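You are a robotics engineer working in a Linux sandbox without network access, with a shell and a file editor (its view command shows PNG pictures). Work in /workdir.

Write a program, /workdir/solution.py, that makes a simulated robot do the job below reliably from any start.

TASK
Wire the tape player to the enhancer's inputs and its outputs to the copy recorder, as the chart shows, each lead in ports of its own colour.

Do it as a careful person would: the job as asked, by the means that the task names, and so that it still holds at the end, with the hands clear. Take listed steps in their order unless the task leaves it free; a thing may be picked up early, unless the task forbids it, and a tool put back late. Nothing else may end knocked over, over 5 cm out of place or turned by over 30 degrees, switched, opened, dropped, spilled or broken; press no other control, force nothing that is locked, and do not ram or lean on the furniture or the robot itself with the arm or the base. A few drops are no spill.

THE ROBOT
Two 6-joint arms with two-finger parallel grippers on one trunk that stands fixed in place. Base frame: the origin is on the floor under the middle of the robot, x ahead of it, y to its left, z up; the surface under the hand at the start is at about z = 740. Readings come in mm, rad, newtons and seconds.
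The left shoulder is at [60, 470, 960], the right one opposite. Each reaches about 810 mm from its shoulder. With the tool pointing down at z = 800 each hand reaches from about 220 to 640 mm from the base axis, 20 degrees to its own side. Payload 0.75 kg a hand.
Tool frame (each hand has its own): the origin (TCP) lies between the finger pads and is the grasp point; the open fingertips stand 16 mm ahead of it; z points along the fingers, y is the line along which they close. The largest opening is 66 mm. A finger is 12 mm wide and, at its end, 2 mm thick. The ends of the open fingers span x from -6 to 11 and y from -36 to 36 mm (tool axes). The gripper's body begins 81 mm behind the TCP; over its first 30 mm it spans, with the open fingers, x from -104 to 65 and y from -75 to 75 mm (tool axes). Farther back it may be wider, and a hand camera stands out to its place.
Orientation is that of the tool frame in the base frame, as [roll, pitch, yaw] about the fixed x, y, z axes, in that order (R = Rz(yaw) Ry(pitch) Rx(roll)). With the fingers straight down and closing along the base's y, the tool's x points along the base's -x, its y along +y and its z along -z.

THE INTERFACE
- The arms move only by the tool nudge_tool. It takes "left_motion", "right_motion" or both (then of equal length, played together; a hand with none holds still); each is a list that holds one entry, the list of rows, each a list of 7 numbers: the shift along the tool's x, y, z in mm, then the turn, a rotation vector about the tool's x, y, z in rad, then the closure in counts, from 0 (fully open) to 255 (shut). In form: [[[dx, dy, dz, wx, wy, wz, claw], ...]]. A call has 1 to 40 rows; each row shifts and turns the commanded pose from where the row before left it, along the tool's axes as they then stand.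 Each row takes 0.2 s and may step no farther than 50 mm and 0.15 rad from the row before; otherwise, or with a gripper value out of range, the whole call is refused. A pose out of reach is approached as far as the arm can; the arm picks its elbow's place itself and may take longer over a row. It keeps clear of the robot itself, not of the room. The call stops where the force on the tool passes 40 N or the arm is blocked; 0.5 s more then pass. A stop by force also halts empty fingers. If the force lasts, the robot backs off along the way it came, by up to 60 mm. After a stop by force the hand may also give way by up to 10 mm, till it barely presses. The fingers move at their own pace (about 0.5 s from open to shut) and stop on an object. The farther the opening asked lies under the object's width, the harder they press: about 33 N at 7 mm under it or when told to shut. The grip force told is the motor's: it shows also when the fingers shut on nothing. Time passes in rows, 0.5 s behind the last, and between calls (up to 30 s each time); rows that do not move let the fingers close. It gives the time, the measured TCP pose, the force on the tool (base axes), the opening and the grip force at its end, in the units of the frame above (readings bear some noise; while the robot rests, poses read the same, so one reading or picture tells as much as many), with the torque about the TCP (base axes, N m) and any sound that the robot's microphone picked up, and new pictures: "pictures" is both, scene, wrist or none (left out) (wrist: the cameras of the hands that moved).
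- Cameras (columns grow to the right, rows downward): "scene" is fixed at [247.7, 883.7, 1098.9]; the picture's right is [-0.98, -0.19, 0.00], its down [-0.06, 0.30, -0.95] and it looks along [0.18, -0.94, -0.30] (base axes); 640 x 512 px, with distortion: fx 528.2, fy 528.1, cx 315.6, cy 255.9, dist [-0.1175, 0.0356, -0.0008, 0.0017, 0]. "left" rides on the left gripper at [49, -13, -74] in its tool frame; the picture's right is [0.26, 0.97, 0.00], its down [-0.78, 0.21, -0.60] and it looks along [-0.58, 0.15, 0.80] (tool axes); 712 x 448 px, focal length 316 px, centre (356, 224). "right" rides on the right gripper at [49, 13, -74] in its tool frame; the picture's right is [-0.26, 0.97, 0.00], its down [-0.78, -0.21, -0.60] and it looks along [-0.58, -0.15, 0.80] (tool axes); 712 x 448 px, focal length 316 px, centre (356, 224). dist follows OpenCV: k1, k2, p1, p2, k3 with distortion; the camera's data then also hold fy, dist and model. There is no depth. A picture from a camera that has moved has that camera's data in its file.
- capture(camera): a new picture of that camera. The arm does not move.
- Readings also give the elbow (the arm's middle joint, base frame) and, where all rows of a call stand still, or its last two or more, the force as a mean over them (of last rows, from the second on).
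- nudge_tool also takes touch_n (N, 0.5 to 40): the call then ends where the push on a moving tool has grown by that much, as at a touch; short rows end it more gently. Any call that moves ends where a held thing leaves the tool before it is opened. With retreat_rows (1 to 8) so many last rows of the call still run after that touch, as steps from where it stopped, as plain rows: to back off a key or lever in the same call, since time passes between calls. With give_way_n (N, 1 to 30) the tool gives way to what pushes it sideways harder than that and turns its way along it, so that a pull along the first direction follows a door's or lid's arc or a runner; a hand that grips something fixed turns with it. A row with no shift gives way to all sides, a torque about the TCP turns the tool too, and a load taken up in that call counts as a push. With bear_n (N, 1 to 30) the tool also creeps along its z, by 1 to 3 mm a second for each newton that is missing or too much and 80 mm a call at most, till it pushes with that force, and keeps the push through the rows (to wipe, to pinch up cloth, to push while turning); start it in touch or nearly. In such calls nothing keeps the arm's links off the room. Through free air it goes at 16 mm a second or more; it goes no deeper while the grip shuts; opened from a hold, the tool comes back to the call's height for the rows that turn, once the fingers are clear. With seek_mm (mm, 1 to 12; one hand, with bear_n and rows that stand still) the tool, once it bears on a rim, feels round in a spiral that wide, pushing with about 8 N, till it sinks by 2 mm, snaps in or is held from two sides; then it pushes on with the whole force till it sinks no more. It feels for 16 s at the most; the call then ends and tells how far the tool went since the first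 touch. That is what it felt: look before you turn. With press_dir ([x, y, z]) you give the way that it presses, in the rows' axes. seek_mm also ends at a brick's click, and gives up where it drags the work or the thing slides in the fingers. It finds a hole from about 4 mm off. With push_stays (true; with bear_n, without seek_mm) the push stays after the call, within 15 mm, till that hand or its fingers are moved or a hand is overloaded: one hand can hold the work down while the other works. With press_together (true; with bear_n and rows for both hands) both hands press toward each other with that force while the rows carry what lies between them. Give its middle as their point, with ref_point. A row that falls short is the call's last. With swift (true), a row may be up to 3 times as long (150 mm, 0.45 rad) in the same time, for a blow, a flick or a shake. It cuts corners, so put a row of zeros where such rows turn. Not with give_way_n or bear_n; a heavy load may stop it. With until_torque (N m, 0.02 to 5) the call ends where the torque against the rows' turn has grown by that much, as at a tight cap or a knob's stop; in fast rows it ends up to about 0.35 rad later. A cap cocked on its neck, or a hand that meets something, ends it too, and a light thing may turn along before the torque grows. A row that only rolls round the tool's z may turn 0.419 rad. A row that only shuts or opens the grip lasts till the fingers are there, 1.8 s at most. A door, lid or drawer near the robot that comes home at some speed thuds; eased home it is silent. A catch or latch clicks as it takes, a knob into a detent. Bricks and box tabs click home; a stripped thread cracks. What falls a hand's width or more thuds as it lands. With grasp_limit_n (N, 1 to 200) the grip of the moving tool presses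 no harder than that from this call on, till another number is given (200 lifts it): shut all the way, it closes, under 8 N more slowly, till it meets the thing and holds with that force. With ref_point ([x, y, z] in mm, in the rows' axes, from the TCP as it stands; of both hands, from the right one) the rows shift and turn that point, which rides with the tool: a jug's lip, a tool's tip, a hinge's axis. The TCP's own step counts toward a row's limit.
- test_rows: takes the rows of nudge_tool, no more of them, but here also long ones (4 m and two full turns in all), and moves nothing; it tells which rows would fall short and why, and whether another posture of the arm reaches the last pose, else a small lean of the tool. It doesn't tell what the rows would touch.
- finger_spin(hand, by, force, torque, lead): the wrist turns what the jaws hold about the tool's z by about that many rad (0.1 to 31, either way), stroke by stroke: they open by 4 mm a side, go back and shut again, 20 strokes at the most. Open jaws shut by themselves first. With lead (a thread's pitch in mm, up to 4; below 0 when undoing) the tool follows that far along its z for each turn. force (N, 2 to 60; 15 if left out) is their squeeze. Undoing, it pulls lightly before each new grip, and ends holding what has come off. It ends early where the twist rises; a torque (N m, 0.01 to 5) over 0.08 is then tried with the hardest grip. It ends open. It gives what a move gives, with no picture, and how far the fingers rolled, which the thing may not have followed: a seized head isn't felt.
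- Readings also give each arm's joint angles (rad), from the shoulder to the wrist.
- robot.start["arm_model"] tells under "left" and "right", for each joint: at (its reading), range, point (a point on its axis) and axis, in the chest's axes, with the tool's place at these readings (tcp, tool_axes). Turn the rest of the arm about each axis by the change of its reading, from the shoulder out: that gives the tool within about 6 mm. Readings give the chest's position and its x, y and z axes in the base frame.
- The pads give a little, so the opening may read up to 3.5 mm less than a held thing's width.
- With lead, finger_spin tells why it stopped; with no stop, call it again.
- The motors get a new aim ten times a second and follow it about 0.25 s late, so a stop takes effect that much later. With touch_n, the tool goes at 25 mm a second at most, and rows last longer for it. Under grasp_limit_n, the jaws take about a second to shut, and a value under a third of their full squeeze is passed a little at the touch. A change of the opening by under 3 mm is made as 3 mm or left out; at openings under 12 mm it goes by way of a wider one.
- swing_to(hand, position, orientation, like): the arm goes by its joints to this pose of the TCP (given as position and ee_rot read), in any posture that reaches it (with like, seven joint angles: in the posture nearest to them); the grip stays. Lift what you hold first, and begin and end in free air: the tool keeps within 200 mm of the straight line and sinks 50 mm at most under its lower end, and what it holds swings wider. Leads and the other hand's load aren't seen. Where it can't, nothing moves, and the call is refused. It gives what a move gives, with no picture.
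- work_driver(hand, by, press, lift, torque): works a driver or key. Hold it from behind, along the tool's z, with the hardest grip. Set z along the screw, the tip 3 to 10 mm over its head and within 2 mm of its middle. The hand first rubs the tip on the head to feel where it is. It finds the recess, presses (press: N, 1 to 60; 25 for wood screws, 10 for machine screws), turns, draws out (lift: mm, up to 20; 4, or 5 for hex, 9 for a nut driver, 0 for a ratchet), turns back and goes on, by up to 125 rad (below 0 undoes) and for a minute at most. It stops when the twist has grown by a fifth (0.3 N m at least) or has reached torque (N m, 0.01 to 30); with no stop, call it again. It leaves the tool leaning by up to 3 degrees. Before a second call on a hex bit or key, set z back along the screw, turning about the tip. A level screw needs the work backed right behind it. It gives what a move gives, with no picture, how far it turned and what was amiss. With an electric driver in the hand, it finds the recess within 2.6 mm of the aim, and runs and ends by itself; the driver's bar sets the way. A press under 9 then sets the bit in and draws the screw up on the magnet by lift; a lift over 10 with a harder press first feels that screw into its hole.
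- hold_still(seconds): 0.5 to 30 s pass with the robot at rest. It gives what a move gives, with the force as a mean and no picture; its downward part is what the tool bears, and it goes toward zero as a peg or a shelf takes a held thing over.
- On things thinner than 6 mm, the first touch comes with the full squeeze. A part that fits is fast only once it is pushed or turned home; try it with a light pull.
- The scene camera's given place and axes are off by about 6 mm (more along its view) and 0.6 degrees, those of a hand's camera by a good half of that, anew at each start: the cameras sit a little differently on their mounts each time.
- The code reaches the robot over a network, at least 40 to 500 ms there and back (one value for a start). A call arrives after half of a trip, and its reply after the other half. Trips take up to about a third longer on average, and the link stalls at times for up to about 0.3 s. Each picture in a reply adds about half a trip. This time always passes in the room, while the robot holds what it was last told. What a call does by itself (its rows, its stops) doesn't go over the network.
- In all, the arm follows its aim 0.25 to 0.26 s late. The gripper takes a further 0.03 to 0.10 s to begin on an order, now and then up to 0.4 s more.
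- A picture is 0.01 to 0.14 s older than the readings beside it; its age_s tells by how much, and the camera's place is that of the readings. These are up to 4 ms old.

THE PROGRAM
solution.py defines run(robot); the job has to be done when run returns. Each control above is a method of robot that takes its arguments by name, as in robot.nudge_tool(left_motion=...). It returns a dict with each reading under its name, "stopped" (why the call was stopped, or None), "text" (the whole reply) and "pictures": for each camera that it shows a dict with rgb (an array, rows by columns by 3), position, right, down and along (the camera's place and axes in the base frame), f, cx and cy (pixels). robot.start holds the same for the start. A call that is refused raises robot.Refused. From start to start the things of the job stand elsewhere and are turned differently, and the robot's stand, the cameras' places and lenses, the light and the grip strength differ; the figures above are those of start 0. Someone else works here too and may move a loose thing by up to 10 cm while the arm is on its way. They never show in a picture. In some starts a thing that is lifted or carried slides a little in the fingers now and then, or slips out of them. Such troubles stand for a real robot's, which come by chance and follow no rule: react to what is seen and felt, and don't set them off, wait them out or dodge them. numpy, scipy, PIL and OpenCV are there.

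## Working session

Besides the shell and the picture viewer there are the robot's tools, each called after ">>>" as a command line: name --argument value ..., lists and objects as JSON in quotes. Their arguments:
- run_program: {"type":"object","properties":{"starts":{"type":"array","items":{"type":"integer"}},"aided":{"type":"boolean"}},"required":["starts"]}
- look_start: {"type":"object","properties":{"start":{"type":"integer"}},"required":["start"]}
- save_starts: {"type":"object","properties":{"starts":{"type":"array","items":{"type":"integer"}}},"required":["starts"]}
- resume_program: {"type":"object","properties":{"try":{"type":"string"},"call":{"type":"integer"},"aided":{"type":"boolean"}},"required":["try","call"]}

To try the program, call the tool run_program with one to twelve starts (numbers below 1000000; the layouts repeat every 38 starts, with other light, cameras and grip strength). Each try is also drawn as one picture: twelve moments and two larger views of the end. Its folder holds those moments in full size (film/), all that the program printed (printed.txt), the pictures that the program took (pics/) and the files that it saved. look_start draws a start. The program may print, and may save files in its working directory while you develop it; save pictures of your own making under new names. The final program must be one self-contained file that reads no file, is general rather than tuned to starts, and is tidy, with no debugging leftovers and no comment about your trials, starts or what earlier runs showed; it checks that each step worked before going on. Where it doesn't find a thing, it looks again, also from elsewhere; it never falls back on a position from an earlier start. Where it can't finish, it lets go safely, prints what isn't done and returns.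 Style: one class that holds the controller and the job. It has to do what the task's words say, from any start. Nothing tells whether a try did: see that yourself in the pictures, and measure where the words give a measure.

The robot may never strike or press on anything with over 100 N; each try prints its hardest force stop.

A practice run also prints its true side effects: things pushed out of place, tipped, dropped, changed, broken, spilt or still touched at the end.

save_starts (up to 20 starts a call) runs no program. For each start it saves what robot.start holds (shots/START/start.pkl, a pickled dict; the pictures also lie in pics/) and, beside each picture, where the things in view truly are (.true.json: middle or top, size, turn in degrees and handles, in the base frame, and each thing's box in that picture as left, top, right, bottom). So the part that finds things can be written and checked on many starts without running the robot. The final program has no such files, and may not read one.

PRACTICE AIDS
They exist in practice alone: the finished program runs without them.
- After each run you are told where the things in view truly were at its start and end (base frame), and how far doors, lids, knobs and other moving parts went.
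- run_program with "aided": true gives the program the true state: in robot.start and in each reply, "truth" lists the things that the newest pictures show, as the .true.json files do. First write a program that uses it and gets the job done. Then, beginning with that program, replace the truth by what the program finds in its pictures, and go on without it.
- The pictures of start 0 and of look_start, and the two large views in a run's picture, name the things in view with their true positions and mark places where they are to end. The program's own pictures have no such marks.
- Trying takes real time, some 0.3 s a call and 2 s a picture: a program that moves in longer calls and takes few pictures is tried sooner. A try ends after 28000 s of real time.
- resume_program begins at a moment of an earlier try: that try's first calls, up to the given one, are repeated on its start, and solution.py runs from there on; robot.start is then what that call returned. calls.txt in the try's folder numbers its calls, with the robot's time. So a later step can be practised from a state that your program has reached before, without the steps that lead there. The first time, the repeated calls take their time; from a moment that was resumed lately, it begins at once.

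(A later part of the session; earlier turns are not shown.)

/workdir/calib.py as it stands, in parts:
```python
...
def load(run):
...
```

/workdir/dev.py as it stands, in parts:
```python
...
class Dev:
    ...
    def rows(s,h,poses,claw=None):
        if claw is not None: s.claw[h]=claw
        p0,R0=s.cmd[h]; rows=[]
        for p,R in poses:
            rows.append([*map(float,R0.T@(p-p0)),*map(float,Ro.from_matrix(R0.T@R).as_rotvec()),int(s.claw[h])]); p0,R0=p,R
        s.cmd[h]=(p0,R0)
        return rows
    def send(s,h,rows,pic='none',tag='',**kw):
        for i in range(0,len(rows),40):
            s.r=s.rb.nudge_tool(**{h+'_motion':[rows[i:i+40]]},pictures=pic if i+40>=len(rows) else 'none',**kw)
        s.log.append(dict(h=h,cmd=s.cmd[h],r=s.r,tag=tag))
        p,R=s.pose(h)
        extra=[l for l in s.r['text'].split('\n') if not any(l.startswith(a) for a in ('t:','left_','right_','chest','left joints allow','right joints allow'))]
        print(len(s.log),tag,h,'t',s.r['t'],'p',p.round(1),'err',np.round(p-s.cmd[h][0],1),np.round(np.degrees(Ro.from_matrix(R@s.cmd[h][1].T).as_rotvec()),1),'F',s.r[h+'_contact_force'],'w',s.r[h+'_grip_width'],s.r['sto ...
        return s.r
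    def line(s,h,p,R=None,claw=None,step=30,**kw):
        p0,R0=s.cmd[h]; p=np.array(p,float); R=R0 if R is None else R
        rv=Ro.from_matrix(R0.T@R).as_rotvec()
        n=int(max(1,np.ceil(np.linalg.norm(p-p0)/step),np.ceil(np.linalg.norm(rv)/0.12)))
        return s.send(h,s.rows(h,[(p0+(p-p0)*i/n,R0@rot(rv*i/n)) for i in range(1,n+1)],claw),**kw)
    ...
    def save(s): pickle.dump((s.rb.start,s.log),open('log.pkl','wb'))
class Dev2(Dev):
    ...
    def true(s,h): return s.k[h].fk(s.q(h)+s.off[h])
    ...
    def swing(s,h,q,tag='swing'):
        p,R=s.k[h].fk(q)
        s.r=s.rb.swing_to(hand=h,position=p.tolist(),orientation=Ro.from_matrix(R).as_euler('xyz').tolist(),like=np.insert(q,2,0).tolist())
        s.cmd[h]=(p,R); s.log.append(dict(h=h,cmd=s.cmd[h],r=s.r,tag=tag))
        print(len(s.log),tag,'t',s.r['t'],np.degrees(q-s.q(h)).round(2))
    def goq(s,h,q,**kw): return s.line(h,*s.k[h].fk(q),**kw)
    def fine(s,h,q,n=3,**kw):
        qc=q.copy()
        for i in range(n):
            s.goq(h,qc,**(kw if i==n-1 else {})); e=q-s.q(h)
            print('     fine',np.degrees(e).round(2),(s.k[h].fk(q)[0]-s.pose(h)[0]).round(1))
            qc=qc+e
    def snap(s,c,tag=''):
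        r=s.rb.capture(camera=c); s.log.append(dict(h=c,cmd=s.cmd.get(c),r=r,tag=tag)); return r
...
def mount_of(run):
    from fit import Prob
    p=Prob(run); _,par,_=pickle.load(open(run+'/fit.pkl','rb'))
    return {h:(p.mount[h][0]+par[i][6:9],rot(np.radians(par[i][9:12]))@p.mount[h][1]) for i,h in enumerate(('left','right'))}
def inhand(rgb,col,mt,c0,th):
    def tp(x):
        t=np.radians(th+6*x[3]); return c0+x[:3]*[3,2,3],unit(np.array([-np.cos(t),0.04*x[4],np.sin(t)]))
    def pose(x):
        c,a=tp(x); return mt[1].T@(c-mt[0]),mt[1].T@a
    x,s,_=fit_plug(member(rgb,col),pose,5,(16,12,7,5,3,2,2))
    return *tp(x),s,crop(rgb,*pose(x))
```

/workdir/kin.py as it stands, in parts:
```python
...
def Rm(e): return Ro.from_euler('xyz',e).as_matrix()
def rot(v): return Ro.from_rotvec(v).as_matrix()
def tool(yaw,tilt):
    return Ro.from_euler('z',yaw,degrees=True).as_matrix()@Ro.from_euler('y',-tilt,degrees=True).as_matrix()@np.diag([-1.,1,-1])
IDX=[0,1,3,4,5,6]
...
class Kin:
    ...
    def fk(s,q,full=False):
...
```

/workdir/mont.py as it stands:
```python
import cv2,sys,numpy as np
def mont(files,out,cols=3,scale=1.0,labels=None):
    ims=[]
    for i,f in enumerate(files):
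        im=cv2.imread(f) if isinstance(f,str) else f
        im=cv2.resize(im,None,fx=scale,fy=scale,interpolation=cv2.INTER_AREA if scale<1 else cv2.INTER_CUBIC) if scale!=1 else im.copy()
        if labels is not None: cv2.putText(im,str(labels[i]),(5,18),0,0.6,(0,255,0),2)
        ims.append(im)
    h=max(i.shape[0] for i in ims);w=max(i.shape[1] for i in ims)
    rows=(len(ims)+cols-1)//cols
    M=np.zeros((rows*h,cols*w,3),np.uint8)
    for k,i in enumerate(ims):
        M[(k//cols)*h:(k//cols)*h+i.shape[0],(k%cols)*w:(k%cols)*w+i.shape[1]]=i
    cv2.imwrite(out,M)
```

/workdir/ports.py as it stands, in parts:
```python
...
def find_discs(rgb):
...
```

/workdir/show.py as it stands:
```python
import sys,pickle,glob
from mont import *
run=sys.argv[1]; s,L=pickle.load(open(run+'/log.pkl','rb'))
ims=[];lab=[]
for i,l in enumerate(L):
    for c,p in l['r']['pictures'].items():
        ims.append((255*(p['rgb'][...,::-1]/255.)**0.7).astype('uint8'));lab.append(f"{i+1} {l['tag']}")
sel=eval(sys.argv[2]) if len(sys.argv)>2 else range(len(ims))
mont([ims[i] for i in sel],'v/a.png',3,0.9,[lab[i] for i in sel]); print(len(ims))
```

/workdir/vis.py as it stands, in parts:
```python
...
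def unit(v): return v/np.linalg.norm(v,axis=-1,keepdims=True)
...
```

View /workdir/v/a.png

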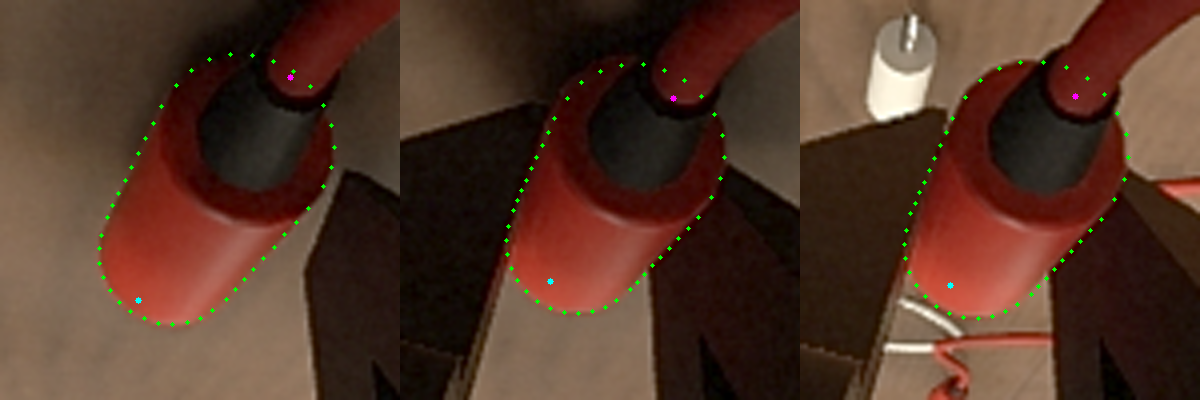

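```bash
cd /workdir; cat >> kin.py <<'E'
def Rax(i,t):
    t=np.asarray(t,float);M=np.zeros(t.shape+(3,3));j,k=(i+1)%3,(i+2)%3
    M[...,i,i]=1;M[...,j,j]=M[...,k,k]=np.cos(t);M[...,k,j]=np.sin(t);M[...,j,k]=-np.sin(t);return M
R0=np.array([[0,0,1.],[0,1,0],[-1,0,0]])
L1,L2,L3,B=305.9,300.0,199.7,0.1958
def cfk(h,q):
    s=-1 if h=='left' else 1;q=np.asarray(q);ph=q[...,1]+q[...,2]-np.pi/2
    r=L1*np.sin(q[...,1]+B)+L2*np.cos(ph);z=L1*np.cos(q[...,1]+B)-L2*np.sin(ph)
    R=Rax(2,s*q[...,0])@Rax(1,ph)@Rax(0,s*q[...,3])@Rax(1,q[...,4])@Rax(0,s*q[...,5])@R0
    return np.stack([60+r*np.cos(q[...,0]),-s*470+s*r*np.sin(q[...,0]),960+z],-1)+L3*R[...,2],R
def cik(h,p,R):
    s=-1 if h=='left' else 1
    w=p-L3*R[:,2]-[60,-s*470,960];r=np.hypot(w[0],w[1]);d=np.linalg.norm(w);az=np.arctan2(w[1],w[0])
    if d>L1+L2: return []
    a=np.arccos((L1*L1+d*d-L2*L2)/(2*L1*d));b=np.arccos((L2*L2+d*d-L1*L1)/(2*L2*d));el=np.arctan2(w[2],r)
    q2=np.pi/2-el-a-B;ph=b-el
    M=(Rax(2,az)@Rax(1,ph)).T@R@R0.T
    return [np.array([s*az,q2,ph+np.pi/2-q2,s*np.arctan2(f*M[1,0],-f*M[2,0]),f*np.arccos(M[0,0]),s*np.arctan2(f*M[0,1],f*M[0,2])]) for f in (1,-1)]
E
python3 -c "
import pickle
from kin import *
np.set_printoptions(precision=2,suppress=True,linewidth=150)
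for run in ('005_start0','005_start4'):
  s,L=pickle.load(open(f'runs/{run}/log.pkl','rb'))
  for h in ('left','right'):
    E=[]
    for l in L:
        r=l['r'];q=np.array(r[h+'_joint angles'])[IDX];p,R=cfk(h,q)
        E.append(np.r_[p-r[h+'_position'],np.degrees(Ro.from_matrix(R@Rm(r[h+'_ee_rot']).T).as_rotvec()),np.abs(cik(h,p,R)[0]-q).max()])
    print(np.mean(E,0),np.std(E,0))
for y in range(-60,30,10):
  for t in (40,30):
    R=tool(y+180,t-90);print(y,t,[q for q in cik('left',np.array([561,-16,808])+R@[-3,0,-13],R)])
"

```

```text
[-0.02 -0.04  0.08  0.01  0.04 -0.07  0.  ] [0.25 0.22 0.28 0.05 0.06 0.06 0.  ]
[-0.19  0.07  0.06  0.03  0.04  0.04  0.  ] [0.21 0.21 0.27 0.06 0.06 0.05 0.  ]
[-0.19  0.01 -0.04  0.01  0.08 -0.04  0.  ] [0.25 0.23 0.3  0.05 0.07 0.06 0.  ]
[-0.02 -0.05  0.11 -0.01  0.04  0.06  0.  ] [0.25 0.25 0.27 0.05 0.07 0.06 0.  ]
-60 40 [array([0.69, 0.95, 1.13, 0.89, 0.35, 2.04]), array([ 0.69,  0.95,  1.13, -2.25, -0.35, -1.1 ])]
-60 30 [array([0.67, 0.95, 1.25, 1.77, 0.33, 1.16]), array([ 0.67,  0.95,  1.25, -1.37, -0.33, -1.98])]
-50 40 [array([0.74, 0.92, 1.18, 0.54, 0.2 , 2.53]), array([ 0.74,  0.92,  1.18, -2.61, -0.2 , -0.61])]
-50 30 [array([0.73, 0.92, 1.3 , 2.37, 0.17, 0.7 ]), array([ 0.73,  0.92,  1.3 , -0.78, -0.17, -2.44])]
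-40 40 [array([ 0.79,  0.92,  1.18, -0.4 ,  0.18, -2.68]), array([ 0.79,  0.92,  1.18,  2.74, -0.18,  0.46])]
-40 30 [array([ 0.8 ,  0.92,  1.3 , -2.55,  0.15, -0.53]), array([ 0.8 ,  0.92,  1.3 ,  0.59, -0.15,  2.61])]
-30 40 [array([ 0.84,  0.94,  1.14, -0.86,  0.32, -2.1 ]), array([ 0.84,  0.94,  1.14,  2.28, -0.32,  1.05])]
-30 30 [array([ 0.86,  0.94,  1.26, -1.84,  0.3 , -1.12]), array([ 0.86,  0.94,  1.26,  1.3 , -0.3 ,  2.02])]
-20 40 [array([ 0.89,  0.99,  1.05, -0.95,  0.51, -1.89]), array([ 0.89,  0.99,  1.05,  2.19, -0.51,  1.25])]
-20 30 [array([ 0.91,  0.99,  1.17, -1.53,  0.48, -1.31]), array([ 0.91,  0.99,  1.17,  1.61, -0.48,  1.84])]
-10 40 [array([ 0.93,  1.06,  0.89, -0.94,  0.71, -1.8 ]), array([ 0.93,  1.06,  0.89,  2.21, -0.71,  1.35])]
-10 30 [array([ 0.96,  1.06,  1.01, -1.34,  0.68, -1.41]), array([ 0.96,  1.06,  1.01,  1.81, -0.68,  1.74])]
0 40 [array([ 0.97,  1.19,  0.64, -0.89,  0.95, -1.77]), array([ 0.97,  1.19,  0.64,  2.25, -0.95,  1.37])]
0 30 [array([ 1.  ,  1.18,  0.77, -1.19,  0.9 , -1.49]), array([ 1.  ,  1.18,  0.77,  1.96, -0.9 ,  1.65])]
10 40 []
10 30 []
20 40 []
20 30 []
```

```bash
cd /workdir; cat >> dev.py <<'E'
def aim(a,axis,R):
    v=np.cross(R@a,axis); return rot(v/max(np.linalg.norm(v),1e-9)*np.arctan2(np.linalg.norm(v),(R@a)@axis))@R
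E
cat > solution.py <<'E'
import sys; sys.path.insert(0,'/workdir')
from dev import *
def run(robot):
    sys.stdout=open('out.txt','w',buffering=1)
    np.set_printoptions(precision=2,suppress=True,linewidth=200)
    d=Dev2(robot,'/workdir/runs/005_start0'); h='left'; mt=mount_of('/workdir/runs/005_start0')[h]
    c,a=np.array([3.7,-.2,12.9]),unit(np.array([-.73,0,.69])); port=d.X[5]; ax=np.array([0,0,-1.])
    def look(tag):
        nonlocal c,a
        r=d.snap(h,tag); c,a,s,im=inhand(r['pictures'][h]['rgb'],'red',mt,c,np.degrees(np.arcsin(a[2]))); cv2.imwrite(f'in_{tag}.png',im); print('inhand',c,a,s,'tip',c+26*a)
    def Q(gap):
        R=aim(a,ax,tool(160,-50)); return cik(h,port-gap*ax-R@(c+26*a),R)[0]-d.off[h]
    def tip():
        p,R=d.true(h); print('     tip',p+R@(c+26*a)-port,R@a)
    try:
        d.swing(h,Q(130)); look('a')
        d.goq(h,Q(45)); look('b'); tip()
        d.fine(h,Q(8),3); look('c'); tip()
        p0,R0=d.cmd[h]
        for k in (4,8,12,16,20,24,28):
            d.line(h,p0+ax*k,R0); tip()
            if d.r['stopped']: break
        look('d'); d.snap('scene')
    finally: d.save()
E
```

```text
(no output)
```

>>> resume_program --try "runs/006_start0" --call 21 --aided true

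```text
start 0: the program ran to its end; ended at 38 s after 17 calls; force stops 1, the hardest at 47 N; side effects: dub right1 lead b is still touched; picture: runs/007_start0/film.png
truly, at the start (base frame, mm): red lead middle [351.0, 226.0, 742.0]; red plug middle [351.0, 399.0, 746.0], turned 165.0 degrees; red plug middle [337.0, 52.0, 746.0], turned 166.0 degrees; yellow lead middle [467.0, 239.0, 743.0]; yellow plug middle [503.0, 405.0, 746.0], turned 169.0 degrees; yellow plug middle [416.0, 72.0, 746.0], turned 177.0 degrees; white lead middle [462.0, 213.0, 743.0]; white plug middle [431.0, 380.0, 746.0], turned -1.0 degrees; white plug middle [495.0, 39.0, 746.0], turned -177.0 degrees; white lead middle [324.0, -284.0, 742.0]; white plug middle [321.0, -110.0, 746.0], turned 11.0 degrees; white plug middle [314.0, -458.0, 746.0], turned 11.0 degrees; red lead middle [390.0, -225.0, 743.0]; red plug middle [399.0, -50.0, 746.0], turned 7.0 degrees; red plug middle [367.0, -397.0, 746.0], turned -7.0 degrees; yellow lead middle [463.0, -177.0, 742.0]
truly, at the end (base frame, mm): red lead middle [514.0, 76.0, 809.0]; red plug middle [388.0, 191.0, 748.0], turned 48.0 degrees; red plug middle [564.0, -17.0, 808.0], turned 158.0 degrees; yellow lead middle [470.0, 236.0, 744.0]; yellow plug middle [503.0, 405.0, 746.0], turned 169.0 degrees; yellow plug middle [417.0, 71.0, 747.0], turned 168.0 degrees; white lead middle [463.0, 212.0, 743.0]; white plug middle [431.0, 381.0, 747.0], turned 2.0 degrees; white plug middle [495.0, 39.0, 746.0], turned -177.0 degrees; white lead middle [324.0, -284.0, 742.0]; white plug middle [321.0, -110.0, 746.0], turned 11.0 degrees; white plug middle [314.0, -458.0, 746.0], turned 11.0 degrees; red lead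 middle [390.0, -225.0, 743.0]; red plug middle [399.0, -50.0, 746.0], turned 7.0 degrees; red plug middle [367.0, -397.0, 746.0], turned -7.0 degrees; yellow lead middle [463.0, -177.0, 742.0]
```

```bash
cd /workdir; R=$(ls -d runs/*|tail -1); cat $R/out.txt; python3 show.py $R
```

```text
1 swing t 28.0 [-0.24 -2.43 -0.29 -0.17 -0.55 -0.54]
inhand [ 4.62 -0.36 11.46] [-0.72  0.01  0.69] 0.6590909090909091 tip [-14.08   0.    29.52]
3  left t 29.4 p [548.9  -6.4 855. ] err [-3.8  0.4 -8. ] [ 0.5  0.8 -0.3] F [0.1, -2.3, 1.1] w 11.2 None ['stops so far: 1, the hardest at 47 N']
inhand [ 4.83 -0.21 11.5 ] [-0.72  0.03  0.7 ] 0.5909090909090909 tip [-13.79   0.58  29.64]
     tip [-4.65 -0.31 36.47] [-0.02 -0.01 -1.  ]
5  left t 30.6 p [551.2  -3.4 821.7] err [-1.7  3.2 -4.4] [0.7 0.6 0.2] F [-7.0, 8.3, 7.5] w 11.2 None ['stops so far: 1, the hardest at 47 N']
     fine [ 0.    0.08 -0.66 -0.1  -0.27  0.12] [ 1.7 -3.2  4.4]
6  left t 31.4 p [552.9  -6.1 821.3] err [-1.9  3.4 -9. ] [1.  0.9 0.2] F [-5.7, 7.4, 4.1] w 11.2 None ['stops so far: 1, the hardest at 47 N']
     fine [ 0.   -0.61  0.43 -0.39 -0.27  0.35] [ 0.  -0.5  4.8]
7  left t 32.2 p [552.9  -7.2 820.2] err [ -2.3   2.6 -15.2] [ 1.3  1.1 -0.2] F [3.4, -5.1, 0.4] w 11.2 None ['stops so far: 1, the hardest at 47 N']
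     fine [ 0.   -0.72  0.25 -0.1   0.36  0.35] [0.  0.6 5.9]
inhand [ 3.84 -0.25 10.73] [-0.8   0.03  0.59] 0.5681818181818182 tip [-17.09   0.4   26.15]
     tip [-5.16  1.17  1.34] [-0.13  0.06 -0.99]
9  left t 33.2 p [553.3  -7.2 819.7] err [ -1.9   2.6 -11.7] [ 1.1  0.8 -0.3] F [5.5, -5.1, -0.2] w 11.2 None ['stops so far: 1, the hardest at 47 N']
     tip [-3.91  1.81  0.9 ] [-0.13  0.05 -0.99]
10  left t 34.0 p [553.5  -7.3 819.5] err [-1.7  2.5 -7.9] [ 0.8  0.8 -0. ] F [0.9, -0.4, 3.2] w 11.2 None ['stops so far: 1, the hardest at 47 N']
     tip [-3.72  1.52  0.56] [-0.13  0.05 -0.99]
11  left t 34.8 p [553.7  -7.3 819.3] err [-1.5  2.5 -4.1] [0.7 0.6 0. ] F [-2.4, 3.0, 6.8] w 11.2 None ['stops so far: 1, the hardest at 47 N']
     tip [-3.12  1.25  1.15] [-0.12  0.05 -0.99]
12  left t 35.6 p [553.9  -7.5 817.2] err [-1.3  2.3 -2.2] [ 0.8  0.4 -0. ] F [-6.1, 4.3, 7.7] w 11.2 None ['stops so far: 1, the hardest at 47 N']
     tip [-3.63  0.64 -0.8 ] [-0.12  0.05 -0.99]
13  left t 36.4 p [554.9  -7.8 815.5] err [-0.3  2.   0.1] [ 0.5  0.1 -0.2] F [-3.5, 2.4, 9.0] w 11.2 None ['stops so far: 1, the hardest at 47 N']
     tip [-1.99  0.45 -2.66] [-0.12  0.04 -0.99]
14  left t 37.2 p [555.3  -7.8 814.1] err [0.1 2.  2.7] [ 0.5 -0.1 -0.1] F [-7.6, 7.7, 11.7] w 11.2 None ['stops so far: 1, the hardest at 47 N']
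     tip [-1.44  0.25 -3.79] [-0.11  0.04 -0.99]
15  left t 38.0 p [555.9  -8.1 814.2] err [0.7 1.7 6.8] [ 0.6 -0.2 -0.1] F [-15.5, 17.5, 16.7] w 11.2 None ['stops so far: 1, the hardest at 47 N']
     tip [-0.82  0.64 -4.66] [-0.11  0.04 -0.99]
inhand [ 4.22 -0.83  9.89] [-0.9  -0.03  0.44] 0.5227272727272727 tip [-19.08  -1.51  21.4 ]
5
```

View /workdir/v/a.png

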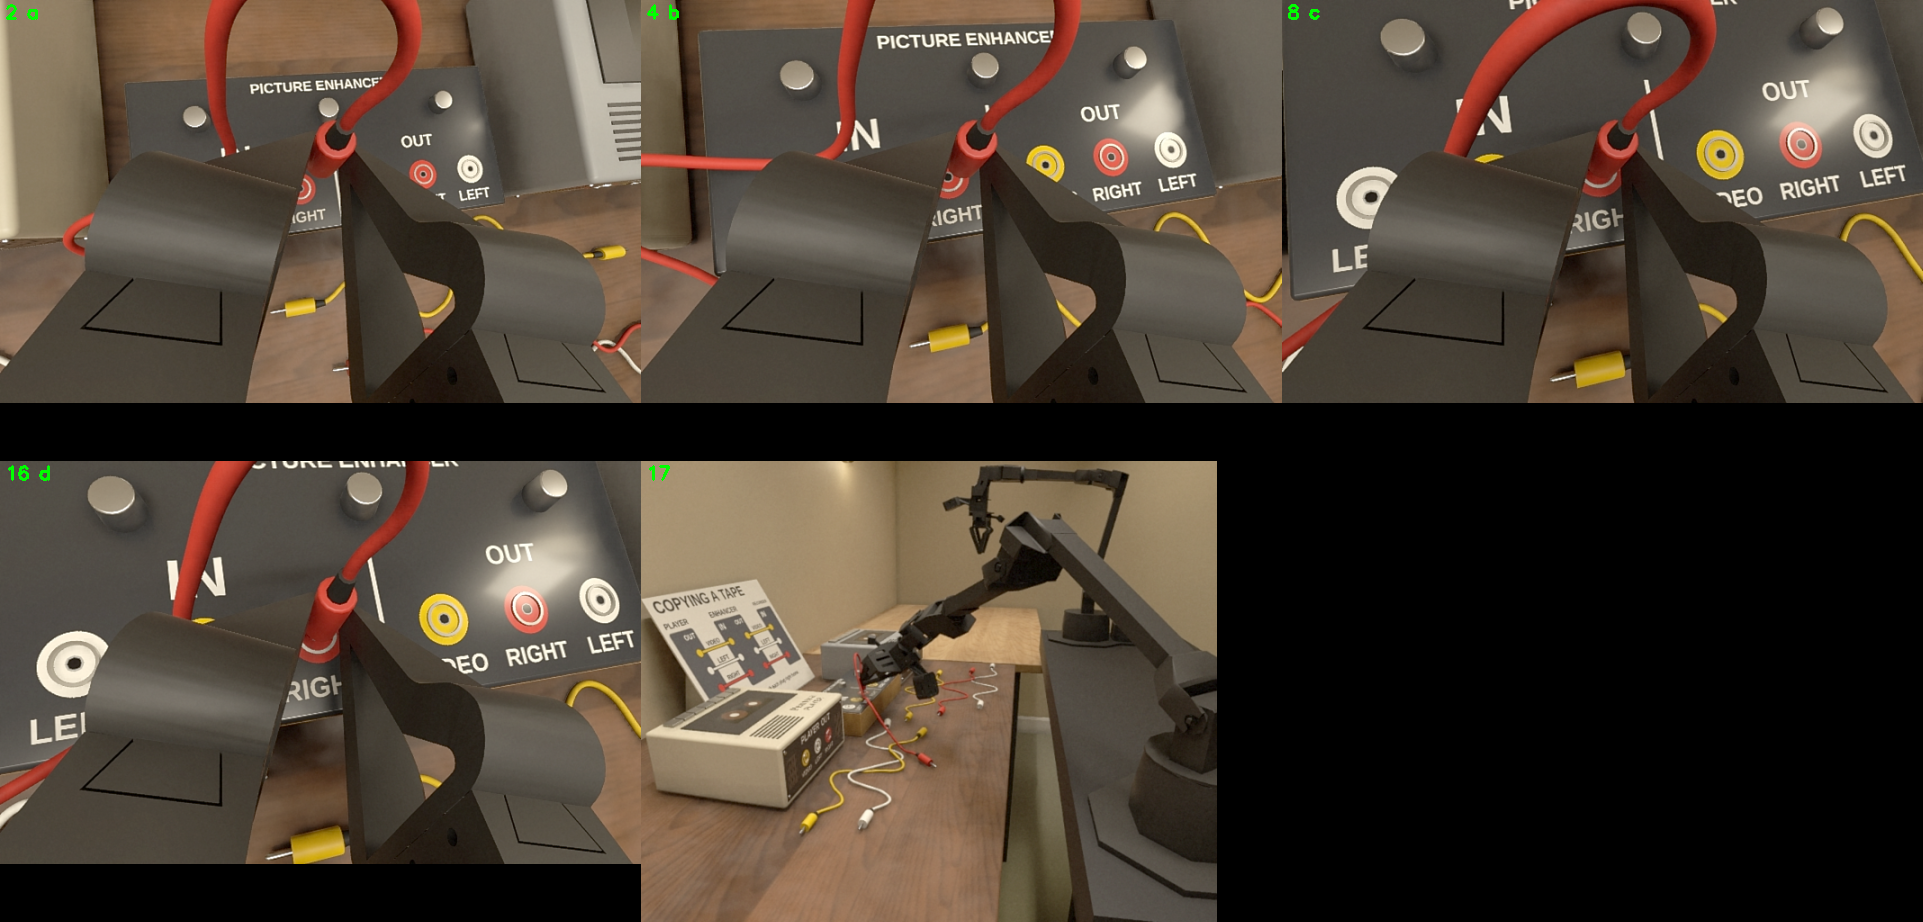

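```bash
cd /workdir; cat > solution.py <<'E'
import sys; sys.path.insert(0,'/workdir')
from dev import *
def run(robot):
    sys.stdout=open('out.txt','w',buffering=1)
    np.set_printoptions(precision=2,suppress=True,linewidth=200)
    d=Dev2(robot,'/workdir/runs/005_start0'); h='left'; rec=[]
    def play(qs,tag):
        d.send(h,d.rows(h,[d.k[h].fk(q) for q in qs]),tag=tag); rec.append((tag,qs[-1],d.q(h),d.r['t']))
    try:
        d.swing('right',np.array([-0.1,-0.2,1.7,0,1.6,-0.1]))
        for q in (np.array([0.89,0.85,1.05,-0.95,0.51,-1.89]),np.array([0.5,0.25,1.95,0.3,0.5,0.3])):
            d.swing(h,q); rec.append(('swing',q,d.q(h),d.r['t']))
            for i in range(3): play([q],'hold')
            d.r=robot.hold_still(seconds=10); rec.append(('hold10',q,d.q(h),d.r['t']))
            sg=np.radians([1,1,-1,1,1,1])
            for a in list(np.arange(0,-3.1,-.3))+list(np.arange(-2.7,1.6,.3))+list(np.arange(1.2,-1.6,-.3)): play([q+a*sg],'tri')
            d.r=robot.hold_still(seconds=10); rec.append(('hold10',q+a*sg,d.q(h),d.r['t']))
            for s in (1,-1,1,-1):
                play([q+s*sg*2]*2+[q],'step%d'%s); play([q],'hold')
            for s in (1,-1,1,-1):
                play([q+s*sg*1.6*(-0.8)**(i//2) for i in range(16)]+[q],'dith%d'%s)
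    finally: d.save(); pickle.dump(rec,open('rec.pkl','wb'))
E
```

```text
(no output)
```

>>> run_program --starts '[0]'

```text
start 0: the program ran to its end; ended at 161 s after 109 calls; force stops 0; side effects: none; picture: runs/008_start0/film.png
truly, at the start (base frame, mm): red lead middle [351.0, 226.0, 742.0]; red plug middle [351.0, 399.0, 746.0], turned 165.0 degrees; red plug middle [337.0, 52.0, 746.0], turned 166.0 degrees; yellow lead middle [467.0, 239.0, 743.0]; yellow plug middle [503.0, 405.0, 746.0], turned 169.0 degrees; yellow plug middle [416.0, 72.0, 746.0], turned 177.0 degrees; white lead middle [462.0, 213.0, 743.0]; white plug middle [431.0, 380.0, 746.0], turned -1.0 degrees; white plug middle [495.0, 39.0, 746.0], turned -177.0 degrees; white lead middle [324.0, -284.0, 742.0]; white plug middle [321.0, -110.0, 746.0], turned 11.0 degrees; white plug middle [314.0, -458.0, 746.0], turned 11.0 degrees; red lead middle [390.0, -225.0, 743.0]; red plug middle [399.0, -50.0, 746.0], turned 7.0 degrees; red plug middle [367.0, -397.0, 746.0], turned -7.0 degrees; yellow lead middle [463.0, -177.0, 742.0]
truly, at the end (base frame, mm): red lead middle [351.0, 226.0, 742.0]; red plug middle [351.0, 399.0, 746.0], turned 165.0 degrees; red plug middle [337.0, 52.0, 746.0], turned 166.0 degrees; yellow lead middle [467.0, 239.0, 743.0]; yellow plug middle [503.0, 405.0, 746.0], turned 169.0 degrees; yellow plug middle [416.0, 72.0, 746.0], turned 177.0 degrees; white lead middle [462.0, 213.0, 743.0]; white plug middle [431.0, 380.0, 746.0], turned -1.0 degrees; white plug middle [495.0, 39.0, 746.0], turned -177.0 degrees; white lead middle [324.0, -284.0, 742.0]; white plug middle [321.0, -110.0, 746.0], turned 11.0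 degrees; white plug middle [314.0, -458.0, 746.0], turned 11.0 degrees; red lead middle [390.0, -225.0, 743.0]; red plug middle [399.0, -50.0, 746.0], turned 7.0 degrees; red plug middle [367.0, -397.0, 746.0], turned -7.0 degrees; yellow lead middle [463.0, -177.0, 742.0]
```

```bash
cd /workdir; R=$(ls -d runs/*|tail -1); python3 -c "
import pickle,numpy as np
np.set_printoptions(precision=2,suppress=True,linewidth=200,sign=' ')
rec=pickle.load(open('$R/rec.pkl','rb'))
for i,(tag,qc,q,t) in enumerate(rec):
    if tag=='swing': q0=qc
    if i<64 or tag!='tri' or i%2: print('%-7s %5.2f'%(tag,np.degrees(qc-q0)[0]),' '.join('%5.2f'%v for v in np.degrees(q-qc)))
"
```

```text
swing    0.00 -0.17  0.57  1.15 -0.06  0.29  0.92
hold     0.00 -0.17  0.57  1.15 -0.06  0.29  0.80
hold     0.00 -0.17  0.57  1.03 -0.06  0.29  0.80
hold     0.00 -0.17  0.69  1.03 -0.06  0.29  0.80
hold10   0.00 -0.11  0.80  0.74 -0.06  0.17  0.80
tri      0.00 -0.11  0.80  0.74 -0.06  0.17  0.80
tri     -0.30  0.19  1.10  0.44 -0.27 -0.22  0.87
tri     -0.60  0.20  1.40  0.26  0.31 -0.03  0.37
tri     -0.90  0.38  1.70 -0.04  0.44  0.38  0.27
tri     -1.20  0.23  2.00 -0.34  1.03  0.46 -0.69
tri     -1.50  0.30  2.30 -0.58  1.21  0.76 -0.62
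tri     -1.80  0.31  2.60 -0.48  1.23  0.37 -0.84
tri     -2.10  0.38  2.62 -0.15  0.44  0.50 -0.02
tri     -2.40  0.28  2.57 -0.28  0.45  0.17 -0.24
tri     -2.70  0.18  2.18  0.16  0.75  0.18 -0.11
tri     -3.00  0.31  2.20  0.32 -0.09  0.19  0.48
tri     -2.70 -0.11  1.90  0.62 -0.39  0.01  0.41
tri     -2.40 -0.29  1.60  0.92  0.45  0.17 -0.29
tri     -2.10 -0.19  1.30  1.05  0.32  0.15 -0.59
tri     -1.80 -0.21  1.00  1.06 -0.26  0.08  0.31
tri     -1.50 -0.22  0.70  1.36 -0.56 -0.10  0.47
tri     -1.20 -0.12  0.40  1.32 -0.29  0.17  0.40
tri     -0.90 -0.19  0.33  1.45  0.21  0.10 -0.19
tri     -0.60 -0.20  0.60  1.06  0.54  0.26 -0.49
tri     -0.30 -0.22  0.41  1.25 -0.16 -0.04  0.47
tri      0.00 -0.17  0.29  1.55 -0.86 -0.34  0.80
tri      0.30 -0.19  0.79  0.76 -0.19  0.16  0.27
tri      0.60 -0.37  0.78  0.83  0.26  0.09 -0.08
tri      0.90 -0.27  0.59  0.96  0.53 -0.04 -0.50
tri      1.20 -0.17  0.69  0.51  0.81  0.29 -0.63
tri      1.50 -0.18  0.62  0.81  0.33  0.28 -0.53
tri      1.20  0.12  0.98  0.51  0.75  0.18 -0.28
tri      0.90  0.42  1.28  0.21  0.02  0.30  0.30
tri      0.60  0.32  1.58 -0.09  0.72  0.37 -0.20
tri      0.30  0.33  1.88  0.24 -0.19  0.27  0.39
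tri      0.00  0.23  2.18 -0.06  0.34  0.40  0.11
tri     -0.30  0.19  2.42  0.04  0.64  0.07  0.01
tri     -0.60  0.20  2.38  0.26  0.03  0.08  0.20
tri     -0.90  0.33  2.39  0.13  0.04  0.27  0.10
tri     -1.20  0.28  2.40  0.06  0.51  0.46  0.11
tri     -1.50  0.18  2.42  0.16  0.24  0.07  0.18
hold10  -1.50  0.12  2.07  0.56  0.12 -0.05  0.18
step1    0.00  0.00  2.41  0.46 -0.34 -0.11  0.92
hold     0.00 -0.11  2.41  0.52 -0.74 -0.11  0.92
step-1   0.00 -0.17  0.40  1.95 -0.57 -0.52  0.52
hold     0.00 -0.11  0.40  1.83 -0.29 -0.40  0.52
step1    0.00 -0.17  2.41  0.34  0.46 -0.11  0.29
hold     0.00 -0.17  2.41  0.34  0.46 -0.11  0.29
step-1   0.00  0.11  0.29  2.06 -1.49 -0.34  1.49
hold     0.00  0.11  0.40  1.95 -0.69 -0.34  1.20
dith1    0.00 -0.11  1.20  0.86 -0.46 -0.11  0.40
dith-1   0.00  0.00  1.60  0.23  0.06  0.29 -0.11
dith1    0.00 -0.11  1.20  1.15 -0.46 -0.23  0.40
dith-1   0.00 -0.17  1.49  0.46  0.46 -0.11 -0.29
swing    0.00  0.34  1.66 -0.11 -0.69  0.17  0.23
hold     0.00  0.34  1.60  0.06 -0.69  0.06  0.29
hold     0.00  0.23  1.60  0.06 -0.69  0.06  0.29
hold     0.00  0.23  1.60  0.06 -0.69  0.06  0.29
hold10   0.00  0.23  1.38  0.29 -0.57  0.06  0.29
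tri      0.00  0.23  1.38  0.29 -0.57  0.06  0.29
tri     -0.30  0.13  1.50  0.10  0.13  0.36 -0.10
tri     -0.60  0.26  1.57  0.09  0.49  0.03 -0.32
tri     -0.90  0.27  1.47 -0.16 -0.36  0.33 -0.02
tri     -1.20  0.46  1.60 -0.34 -0.40  0.63  0.40
tri     -1.80  0.37  1.57 -0.25 -0.26  0.42  0.60
tri     -2.40  0.17  1.48  0.18  0.51  0.17 -0.46
tri     -3.00  0.14  1.45  0.09  0.19  0.36 -0.50
tri     -2.40 -0.46  0.80  0.87  0.51  0.05 -1.10
tri     -1.80 -0.03  0.48  0.89 -0.49 -0.03  0.42
tri     -1.20 -0.23  0.46  0.98  0.23 -0.06 -0.29
tri     -0.60 -0.26  0.37  1.06 -0.20 -0.03 -0.49
tri     -0.00 -0.17  0.29  0.97 -0.80  0.06  0.63
tri      0.60 -0.26  0.26  1.17  0.03 -0.14 -0.20
tri      1.20 -0.23  0.40  0.97 -0.40 -0.05 -0.11
tri      1.20  0.18  0.69  0.46 -0.28  0.18  0.52
tri      0.60  0.26  1.29 -0.14 -0.08  0.43  0.32
tri      0.00  0.23  1.38  0.40  0.63  0.06 -0.40
tri     -0.60  0.43  1.69  0.09 -0.09  0.37  0.08
tri     -1.20  0.23  1.49  0.18 -0.06  0.46  0.28
hold10  -1.50  0.12  1.16  0.39  0.12  0.47  0.01
step1    0.00  0.17  1.78  0.06  0.29  0.06 -0.11
hold     0.00  0.17  1.66  0.17  0.00  0.06 -0.11
step-1   0.00 -0.23  0.40  1.26  0.00 -0.34 -0.52
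hold     0.00 -0.23  0.46  1.15  0.29 -0.06 -0.52
step1    0.00  0.06  1.78  0.29  0.80  0.06 -0.52
hold     0.00  0.06  1.66  0.40  0.80 -0.06 -0.57
step-1   0.00  0.06  0.06  1.66 -0.17 -0.57  0.00
hold     0.00  0.06  0.06  1.49 -0.17 -0.34  0.11
dith1    0.00  0.17  0.86  0.40 -0.40  0.06  0.11
dith-1   0.00 -0.06  1.20  0.46  0.11 -0.17 -0.17
dith1    0.00  0.06  0.97  0.40  0.40  0.17 -0.52
dith-1   0.00  0.23  1.09  0.69  0.11 -0.06  0.40
```

```bash
cd /workdir; R=$(ls -d runs/*|tail -1); python3 -c "
import pickle,numpy as np
from kin import *
rec=pickle.load(open('$R/rec.pkl','rb'))
for i,(tag,qc,q,t) in enumerate(rec[:54]):
    if tag=='swing': q0=qc
    p,R=cfk('left',q);pc,Rc=cfk('left',qc);A=Rax(2,q[0])
    print('%-7s %5.1f %5.2f'%(tag,t,np.degrees(qc-q0)[0]),' '.join('%6.1f'%v for v in A@(p-pc)),'|',' '.join('%5.2f'%v for v in np.degrees(Ro.from_matrix(Rc.T@R).as_rotvec())))
"
```

```text
swing     4.7  0.00   -5.7    2.9  -15.7 |  1.00 -1.52 -0.28
hold      5.5  0.00   -5.7    2.9  -15.7 |  1.00 -1.52 -0.16
hold      6.3  0.00   -5.3    2.9  -14.9 |  0.96 -1.42 -0.21
hold      7.1  0.00   -5.4    2.9  -16.2 |  1.00 -1.52 -0.16
hold10   17.7  0.00   -4.1    1.9  -15.4 |  0.79 -1.34 -0.20
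tri      18.5  0.00   -4.1    1.9  -15.4 |  0.79 -1.34 -0.20
tri      19.3 -0.30   -1.9   -2.5  -16.1 |  0.18 -1.15  0.08
tri      20.1 -0.60   -2.2   -2.8  -19.3 |  0.28 -1.58  0.12
tri      20.9 -0.90   -2.1   -4.1  -21.3 |  0.48 -1.78  0.21
tri      21.7 -1.20   -1.9   -2.6  -23.5 |  0.56 -2.07  0.55
tri      22.5 -1.50   -1.9   -2.8  -25.9 |  0.75 -2.31  0.38
tri      23.3 -1.80   -1.7   -3.9  -29.8 |  0.46 -2.54  0.73
tri      24.1 -2.10   -2.7   -3.7  -31.6 |  0.72 -2.55  0.78
tri      24.9 -2.40   -1.5   -3.4  -29.8 |  0.42 -2.30  0.85
tri      25.7 -2.70   -3.0   -2.3  -28.8 |  0.47 -2.48  0.41
tri      26.6 -3.00   -2.9   -3.1  -29.1 |  0.52 -2.29  0.71
tri      27.6 -2.70   -3.9    1.7  -27.2 |  0.76 -2.10  0.83
tri      28.4 -2.40   -5.7    3.6  -27.0 |  0.96 -2.50  0.68
tri      29.2 -2.10   -5.7    2.4  -24.2 |  0.85 -2.28  1.09
tri      30.2 -1.80   -5.1    2.9  -19.8 |  0.84 -1.73  0.60
tri      31.0 -1.50   -5.5    2.9  -17.9 |  0.75 -1.53  0.71
tri      31.8 -1.20   -5.6    2.1  -14.5 |  0.80 -1.43  0.46
tri      32.6 -0.90   -6.2    2.3  -15.2 |  0.75 -1.67  0.59
tri      33.4 -0.60   -5.6    2.6  -16.2 |  0.84 -1.76  0.55
tri      34.2 -0.30   -5.2    2.7  -14.1 |  0.70 -1.33  0.20
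tri      35.0  0.00   -5.1    2.1  -13.5 |  0.54 -1.06  0.58
tri      35.8  0.30   -4.2    2.8  -15.1 |  0.86 -1.27  0.40
tri      36.6  0.60   -4.8    4.4  -16.0 |  0.91 -1.48  0.29
tri      37.4  0.90   -4.8    2.6  -14.9 |  0.66 -1.52  0.51
tri      38.2  1.20   -4.0    1.9  -13.6 |  0.74 -1.47  0.32
tri      39.0  1.50   -4.9    2.5  -14.3 |  0.90 -1.42  0.72
tri      39.8  1.20   -3.7   -1.8  -16.8 |  0.52 -1.67  0.31
tri      40.6  0.90   -2.4   -4.4  -17.4 |  0.49 -1.38  0.53
tri      41.4  0.60   -2.3   -3.7  -19.8 |  0.52 -1.74  0.36
tri      42.2  0.30   -3.2   -3.1  -24.6 |  0.74 -1.82  0.81
tri      43.0  0.00   -3.1   -2.1  -26.8 |  0.85 -2.11  0.56
tri      43.8 -0.30   -3.2   -2.7  -30.5 |  0.62 -2.45  0.50
tri      44.7 -0.60   -3.6   -2.2  -30.8 |  0.73 -2.33  0.92
tri      45.5 -0.90   -3.2   -3.3  -30.2 |  0.74 -2.31  1.04
tri      46.3 -1.20   -3.6   -2.8  -30.7 |  0.84 -2.54  0.55
tri      47.1 -1.50   -3.1   -2.3  -30.8 |  0.60 -2.40  0.70
hold10   57.7 -1.50   -4.0   -1.7  -29.4 |  0.57 -2.36  0.79
step1    58.9  0.00   -4.2    0.1  -31.9 |  0.90 -2.25  0.52
hold     59.7  0.00   -4.4    1.8  -31.9 |  1.06 -2.11  0.83
step-1   60.9  0.00   -6.6    1.4  -18.1 |  0.51 -1.58  0.82
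hold     61.7  0.00   -6.5    0.7  -17.7 |  0.49 -1.65  0.55
step1    62.9  0.00   -4.4    1.3  -32.1 |  0.88 -2.52  0.30
hold     63.7  0.00   -4.4    1.3  -32.1 |  0.88 -2.52  0.30
step-1   64.9  0.00   -6.4   -0.8  -16.5 |  0.57 -1.23  0.81
hold     65.7  0.00   -6.5   -1.6  -18.1 |  0.46 -1.59  0.39
dith1    69.7  0.00   -4.2    1.6  -20.2 |  0.73 -1.51  0.75
dith-1   73.7  0.00   -3.3    0.7  -21.5 |  0.87 -1.69  0.80
dith1    77.7  0.00   -5.1    1.3  -22.2 |  0.72 -1.72  0.87
dith-1   81.7  0.00   -3.6    1.3  -21.9 |  0.61 -1.83  0.56
```

```bash
cd /workdir
cat > solution.py <<'E'
import sys; sys.path.insert(0,'/workdir')
from dev import *
from ports import find_discs
def run(robot):
    sys.stdout=open('out.txt','w',buffering=1)
    np.set_printoptions(precision=2,suppress=True,linewidth=200)
    d=Dev2(robot,'/workdir/runs/005_start0'); h='left'; mt=mount_of('/workdir/runs/005_start0')[h]
    c,a=np.array([3.7,-.2,12.9]),unit(np.array([-.73,0,.69])); port=d.X[5].copy(); ax=np.array([0,0,-1.])
    def look(tag,upd=True):
        nonlocal c,a
        r=d.snap(h,tag); rgb=r['pictures'][h]['rgb']; c1,a1,s,im=inhand(rgb,'red',mt,c,np.degrees(np.arcsin(a[2]))); cv2.imwrite(f'in_{tag}.png',im); print('inhand',c1,a1,s,'tip',c1+26*a1)
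        if upd: c,a=c1,a1
        p,R=d.true(h); o=p+R@mt[0]
        for e in find_discs(rgb):
            v=R@mt[1]@np.r_[(e['c']-CC)/F,1]; X=o+v*(785-o[2])/v[2]; j=np.linalg.norm(d.X[:12]-X,axis=1).argmin(); print('   disc',j,X-d.X[j])
    def Q(gap):
        R=aim(a,ax,tool(160,-50)); return cik(h,port-gap*ax-R@(c+26*a),R)[0]-d.off[h]
    def tip():
        p,R=d.true(h); e=p+R@(c+26*a)-port; print('     tip',e,R@a,d.r[h+'_contact_force'],d.r['stopped']); return e
    def play(qs,**kw):
        d.r=robot.nudge_tool(left_motion=[d.rows(h,[d.k[h].fk(q) for q in qs])],**kw)
    try:
        d.swing(h,Q(130)); look('a')
        d.goq(h,Q(70)); look('b'); tip()
        lag=d.q(h)-Q(70)
        for i in range(8):
            up=Q(45)-lag; dn=Q(8)-lag
            play([up,up,(up+dn)/2,dn]); e=tip(); print(np.degrees(d.q(h)-dn))
            lag+=(d.q(h)-dn-lag)*(1 if i<1 else 0.6)
            if i>4 and np.hypot(*e[:2])<0.9: break
        look('c',False)
        for g in (2,-2,-6,-10,-14,-18,-22,-26):
            play([Q(g)-lag]); tip()
            if d.r['stopped']: break
        print(d.r['text'][-300:])
        look('d'); d.snap('scene')
    finally: d.save()
E
```

```text
(no output)
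```

>>> resume_program --try "runs/006_start0" --call 21 --aided true

```text
start 0: the program ran to its end; ended at 48 s after 23 calls; force stops 0; side effects: dub right1 lead b is still touched; picture: runs/009_start0/film.png
truly, at the start (base frame, mm): red lead middle [351.0, 226.0, 742.0]; red plug middle [351.0, 399.0, 746.0], turned 165.0 degrees; red plug middle [337.0, 52.0, 746.0], turned 166.0 degrees; yellow lead middle [467.0, 239.0, 743.0]; yellow plug middle [503.0, 405.0, 746.0], turned 169.0 degrees; yellow plug middle [416.0, 72.0, 746.0], turned 177.0 degrees; white lead middle [462.0, 213.0, 743.0]; white plug middle [431.0, 380.0, 746.0], turned -1.0 degrees; white plug middle [495.0, 39.0, 746.0], turned -177.0 degrees; white lead middle [324.0, -284.0, 742.0]; white plug middle [321.0, -110.0, 746.0], turned 11.0 degrees; white plug middle [314.0, -458.0, 746.0], turned 11.0 degrees; red lead middle [390.0, -225.0, 743.0]; red plug middle [399.0, -50.0, 746.0], turned 7.0 degrees; red plug middle [367.0, -397.0, 746.0], turned -7.0 degrees; yellow lead middle [463.0, -177.0, 742.0]
truly, at the end (base frame, mm): red lead middle [564.0, 65.0, 812.0]; red plug middle [448.0, 137.0, 749.0], turned 30.0 degrees; red plug middle [566.0, -18.0, 809.0], turned 157.0 degrees; yellow lead middle [470.0, 236.0, 743.0]; yellow plug middle [503.0, 405.0, 746.0], turned 169.0 degrees; yellow plug middle [417.0, 71.0, 747.0], turned -5.0 degrees; white lead middle [463.0, 212.0, 743.0]; white plug middle [432.0, 380.0, 747.0], turned 2.0 degrees; white plug middle [495.0, 39.0, 747.0], turned 180.0 degrees; white lead middle [324.0, -284.0, 742.0]; white plug middle [321.0, -110.0, 746.0], turned 11.0 degrees; white plug middle [314.0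, -458.0, 746.0], turned 11.0 degrees; red lead middle [390.0, -225.0, 743.0]; red plug middle [399.0, -50.0, 746.0], turned 7.0 degrees; red plug middle [367.0, -397.0, 746.0], turned -7.0 degrees; yellow lead middle [463.0, -177.0, 742.0]
```

```bash
cd /workdir; R=$(ls -d runs/*|tail -1); cat $R/out.txt; python3 -c "
from mont import *
mont(['$R/in_%s.png'%t for t in 'abcd'],'v/a.png',4)"
```

```text
1 swing t 27.9 [-0.24 -2.37 -0.29 -0.12 -0.27 -0.66]
inhand [ 4.49 -0.03 11.57] [-0.72  0.05  0.7 ] 0.6363636363636364 tip [-14.14   1.29  29.66]
   disc 8 [-1.11 -0.93  0.03]
3  left t 29.4 p [552.2  -2.8 880. ] err [-0.3  3.8 -8.1] [0.5 0.8 0.2] F [0.6, -2.2, 1.2] w 11.2 None ['stops so far: 1, the hardest at 47 N']
inhand [ 5.08 -0.2  10.24] [-0.7   0.05  0.71] 0.5909090909090909 tip [-13.25   1.12  28.64]
   disc 7 [-1.08 -0.01  0.35]
   disc 8 [-1.24  0.31  0.03]
     tip [-1.11  4.09 62.56] [-0.  0. -1.] [0.6, -2.2, 1.2] None
     tip [-0.01  0.63  5.04] [-0.01  0.01 -1.  ] [0.2, 0.3, 1.9] None
[-0.2   0.36  0.75  0.36 -0.06 -0.3 ]
     tip [ 2.09 -0.19  9.88] [ 0. -0. -1.] [1.1, -1.4, 2.1] None
[-0.29  0.57 -0.    0.56  0.32 -0.57]
     tip [-0.53  1.12  6.43] [-0.  0. -1.] [0.0, -0.7, 1.9] None
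[-0.24  0.41  0.75 -0.01  0.03  0.18]
     tip [-2.24 -0.04  8.42] [-0. -0. -1.] [2.1, -1.7, 1.8] None
[-0.11 -0.04  1.42 -0.13 -0.22  0.46]
     tip [-2.14 -1.05  6.6 ] [-0.  0. -1.] [-0.4, 1.7, 1.6] None
[-0.04  0.08  1.41  0.08 -0.34  0.09]
     tip [-2.94 -0.01  3.73] [-0.01  0.01 -1.  ] [-5.7, 8.4, 3.0] None
[ 0.04  0.43  1.04  0.94  0.25 -0.92]
     tip [ 1.82 -2.76 11.76] [ 0.01 -0.01 -1.  ] [1.5, -1.6, 2.2] None
[ 0.12  0.63 -0.02  0.38  0.55 -0.24]
     tip [-1.66 -1.3   8.35] [ 0. -0. -1.] [-0.6, 1.7, 1.9] None
[ 0.2   0.19  1.06  0.09 -0.18  0.08]
inhand [ 3.73 -0.18 10.08] [-0.81  0.04  0.58] 0.5454545454545454 tip [-17.36   0.76  25.25]
   disc 6 [ 0.04 -1.66  0.02]
     tip [-0.7  -0.98  3.42] [ 0. -0. -1.] [-3.7, 6.5, 4.1] None
     tip [-0.38 -2.07  0.02] [ 0.  0. -1.] [-8.5, 10.6, 7.0] None
     tip [-0.09 -1.74 -0.55] [ 0.  0. -1.] [-11.1, 10.5, 10.7] None
     tip [ 0.85 -2.47 -1.24] [ 0.01 -0.   -1.  ] [-8.2, 8.7, 9.9] None
     tip [ 3.   -1.96 -1.35] [ 0.01 -0.   -1.  ] [-9.5, 10.4, 11.0] None
     tip [ 3.66 -2.46 -1.2 ] [ 0.02 -0.01 -1.  ] [-11.0, 11.4, 14.1] None
     tip [ 4.41 -2.75 -2.31] [ 0.02 -0.01 -1.  ] [-15.6, 14.4, 18.4] None
     tip [ 4.48 -4.09 -2.01] [ 0.03 -0.01 -1.  ] [-15.2, 13.2, 19.9] None
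 [-0.098, -0.187, 0.0, 1.71, 0.002, 1.593, -0.098]
right_elbow: [63.0, -470.0, 1266.0]
left joints allow a turn about the tool's z of: [0.873, -5.061]
chest position: [-0.3, 0.3, 960.2]
chest axes: [[1.0, 0.0, 0.0007], [0.0, 1.0, -0.0003], [-0.0007, 0.0003, 1.0]]
stops so far: 1, the hardest at 47 N
inhand [ 5.   -0.25 10.92] [-0.87  0.04  0.5 ] 0.6818181818181818 tip [-17.52   0.68  23.89]
   disc 6 [-0.   -0.89  0.02]
   disc 8 [-1.01 -1.01  0.03]
```

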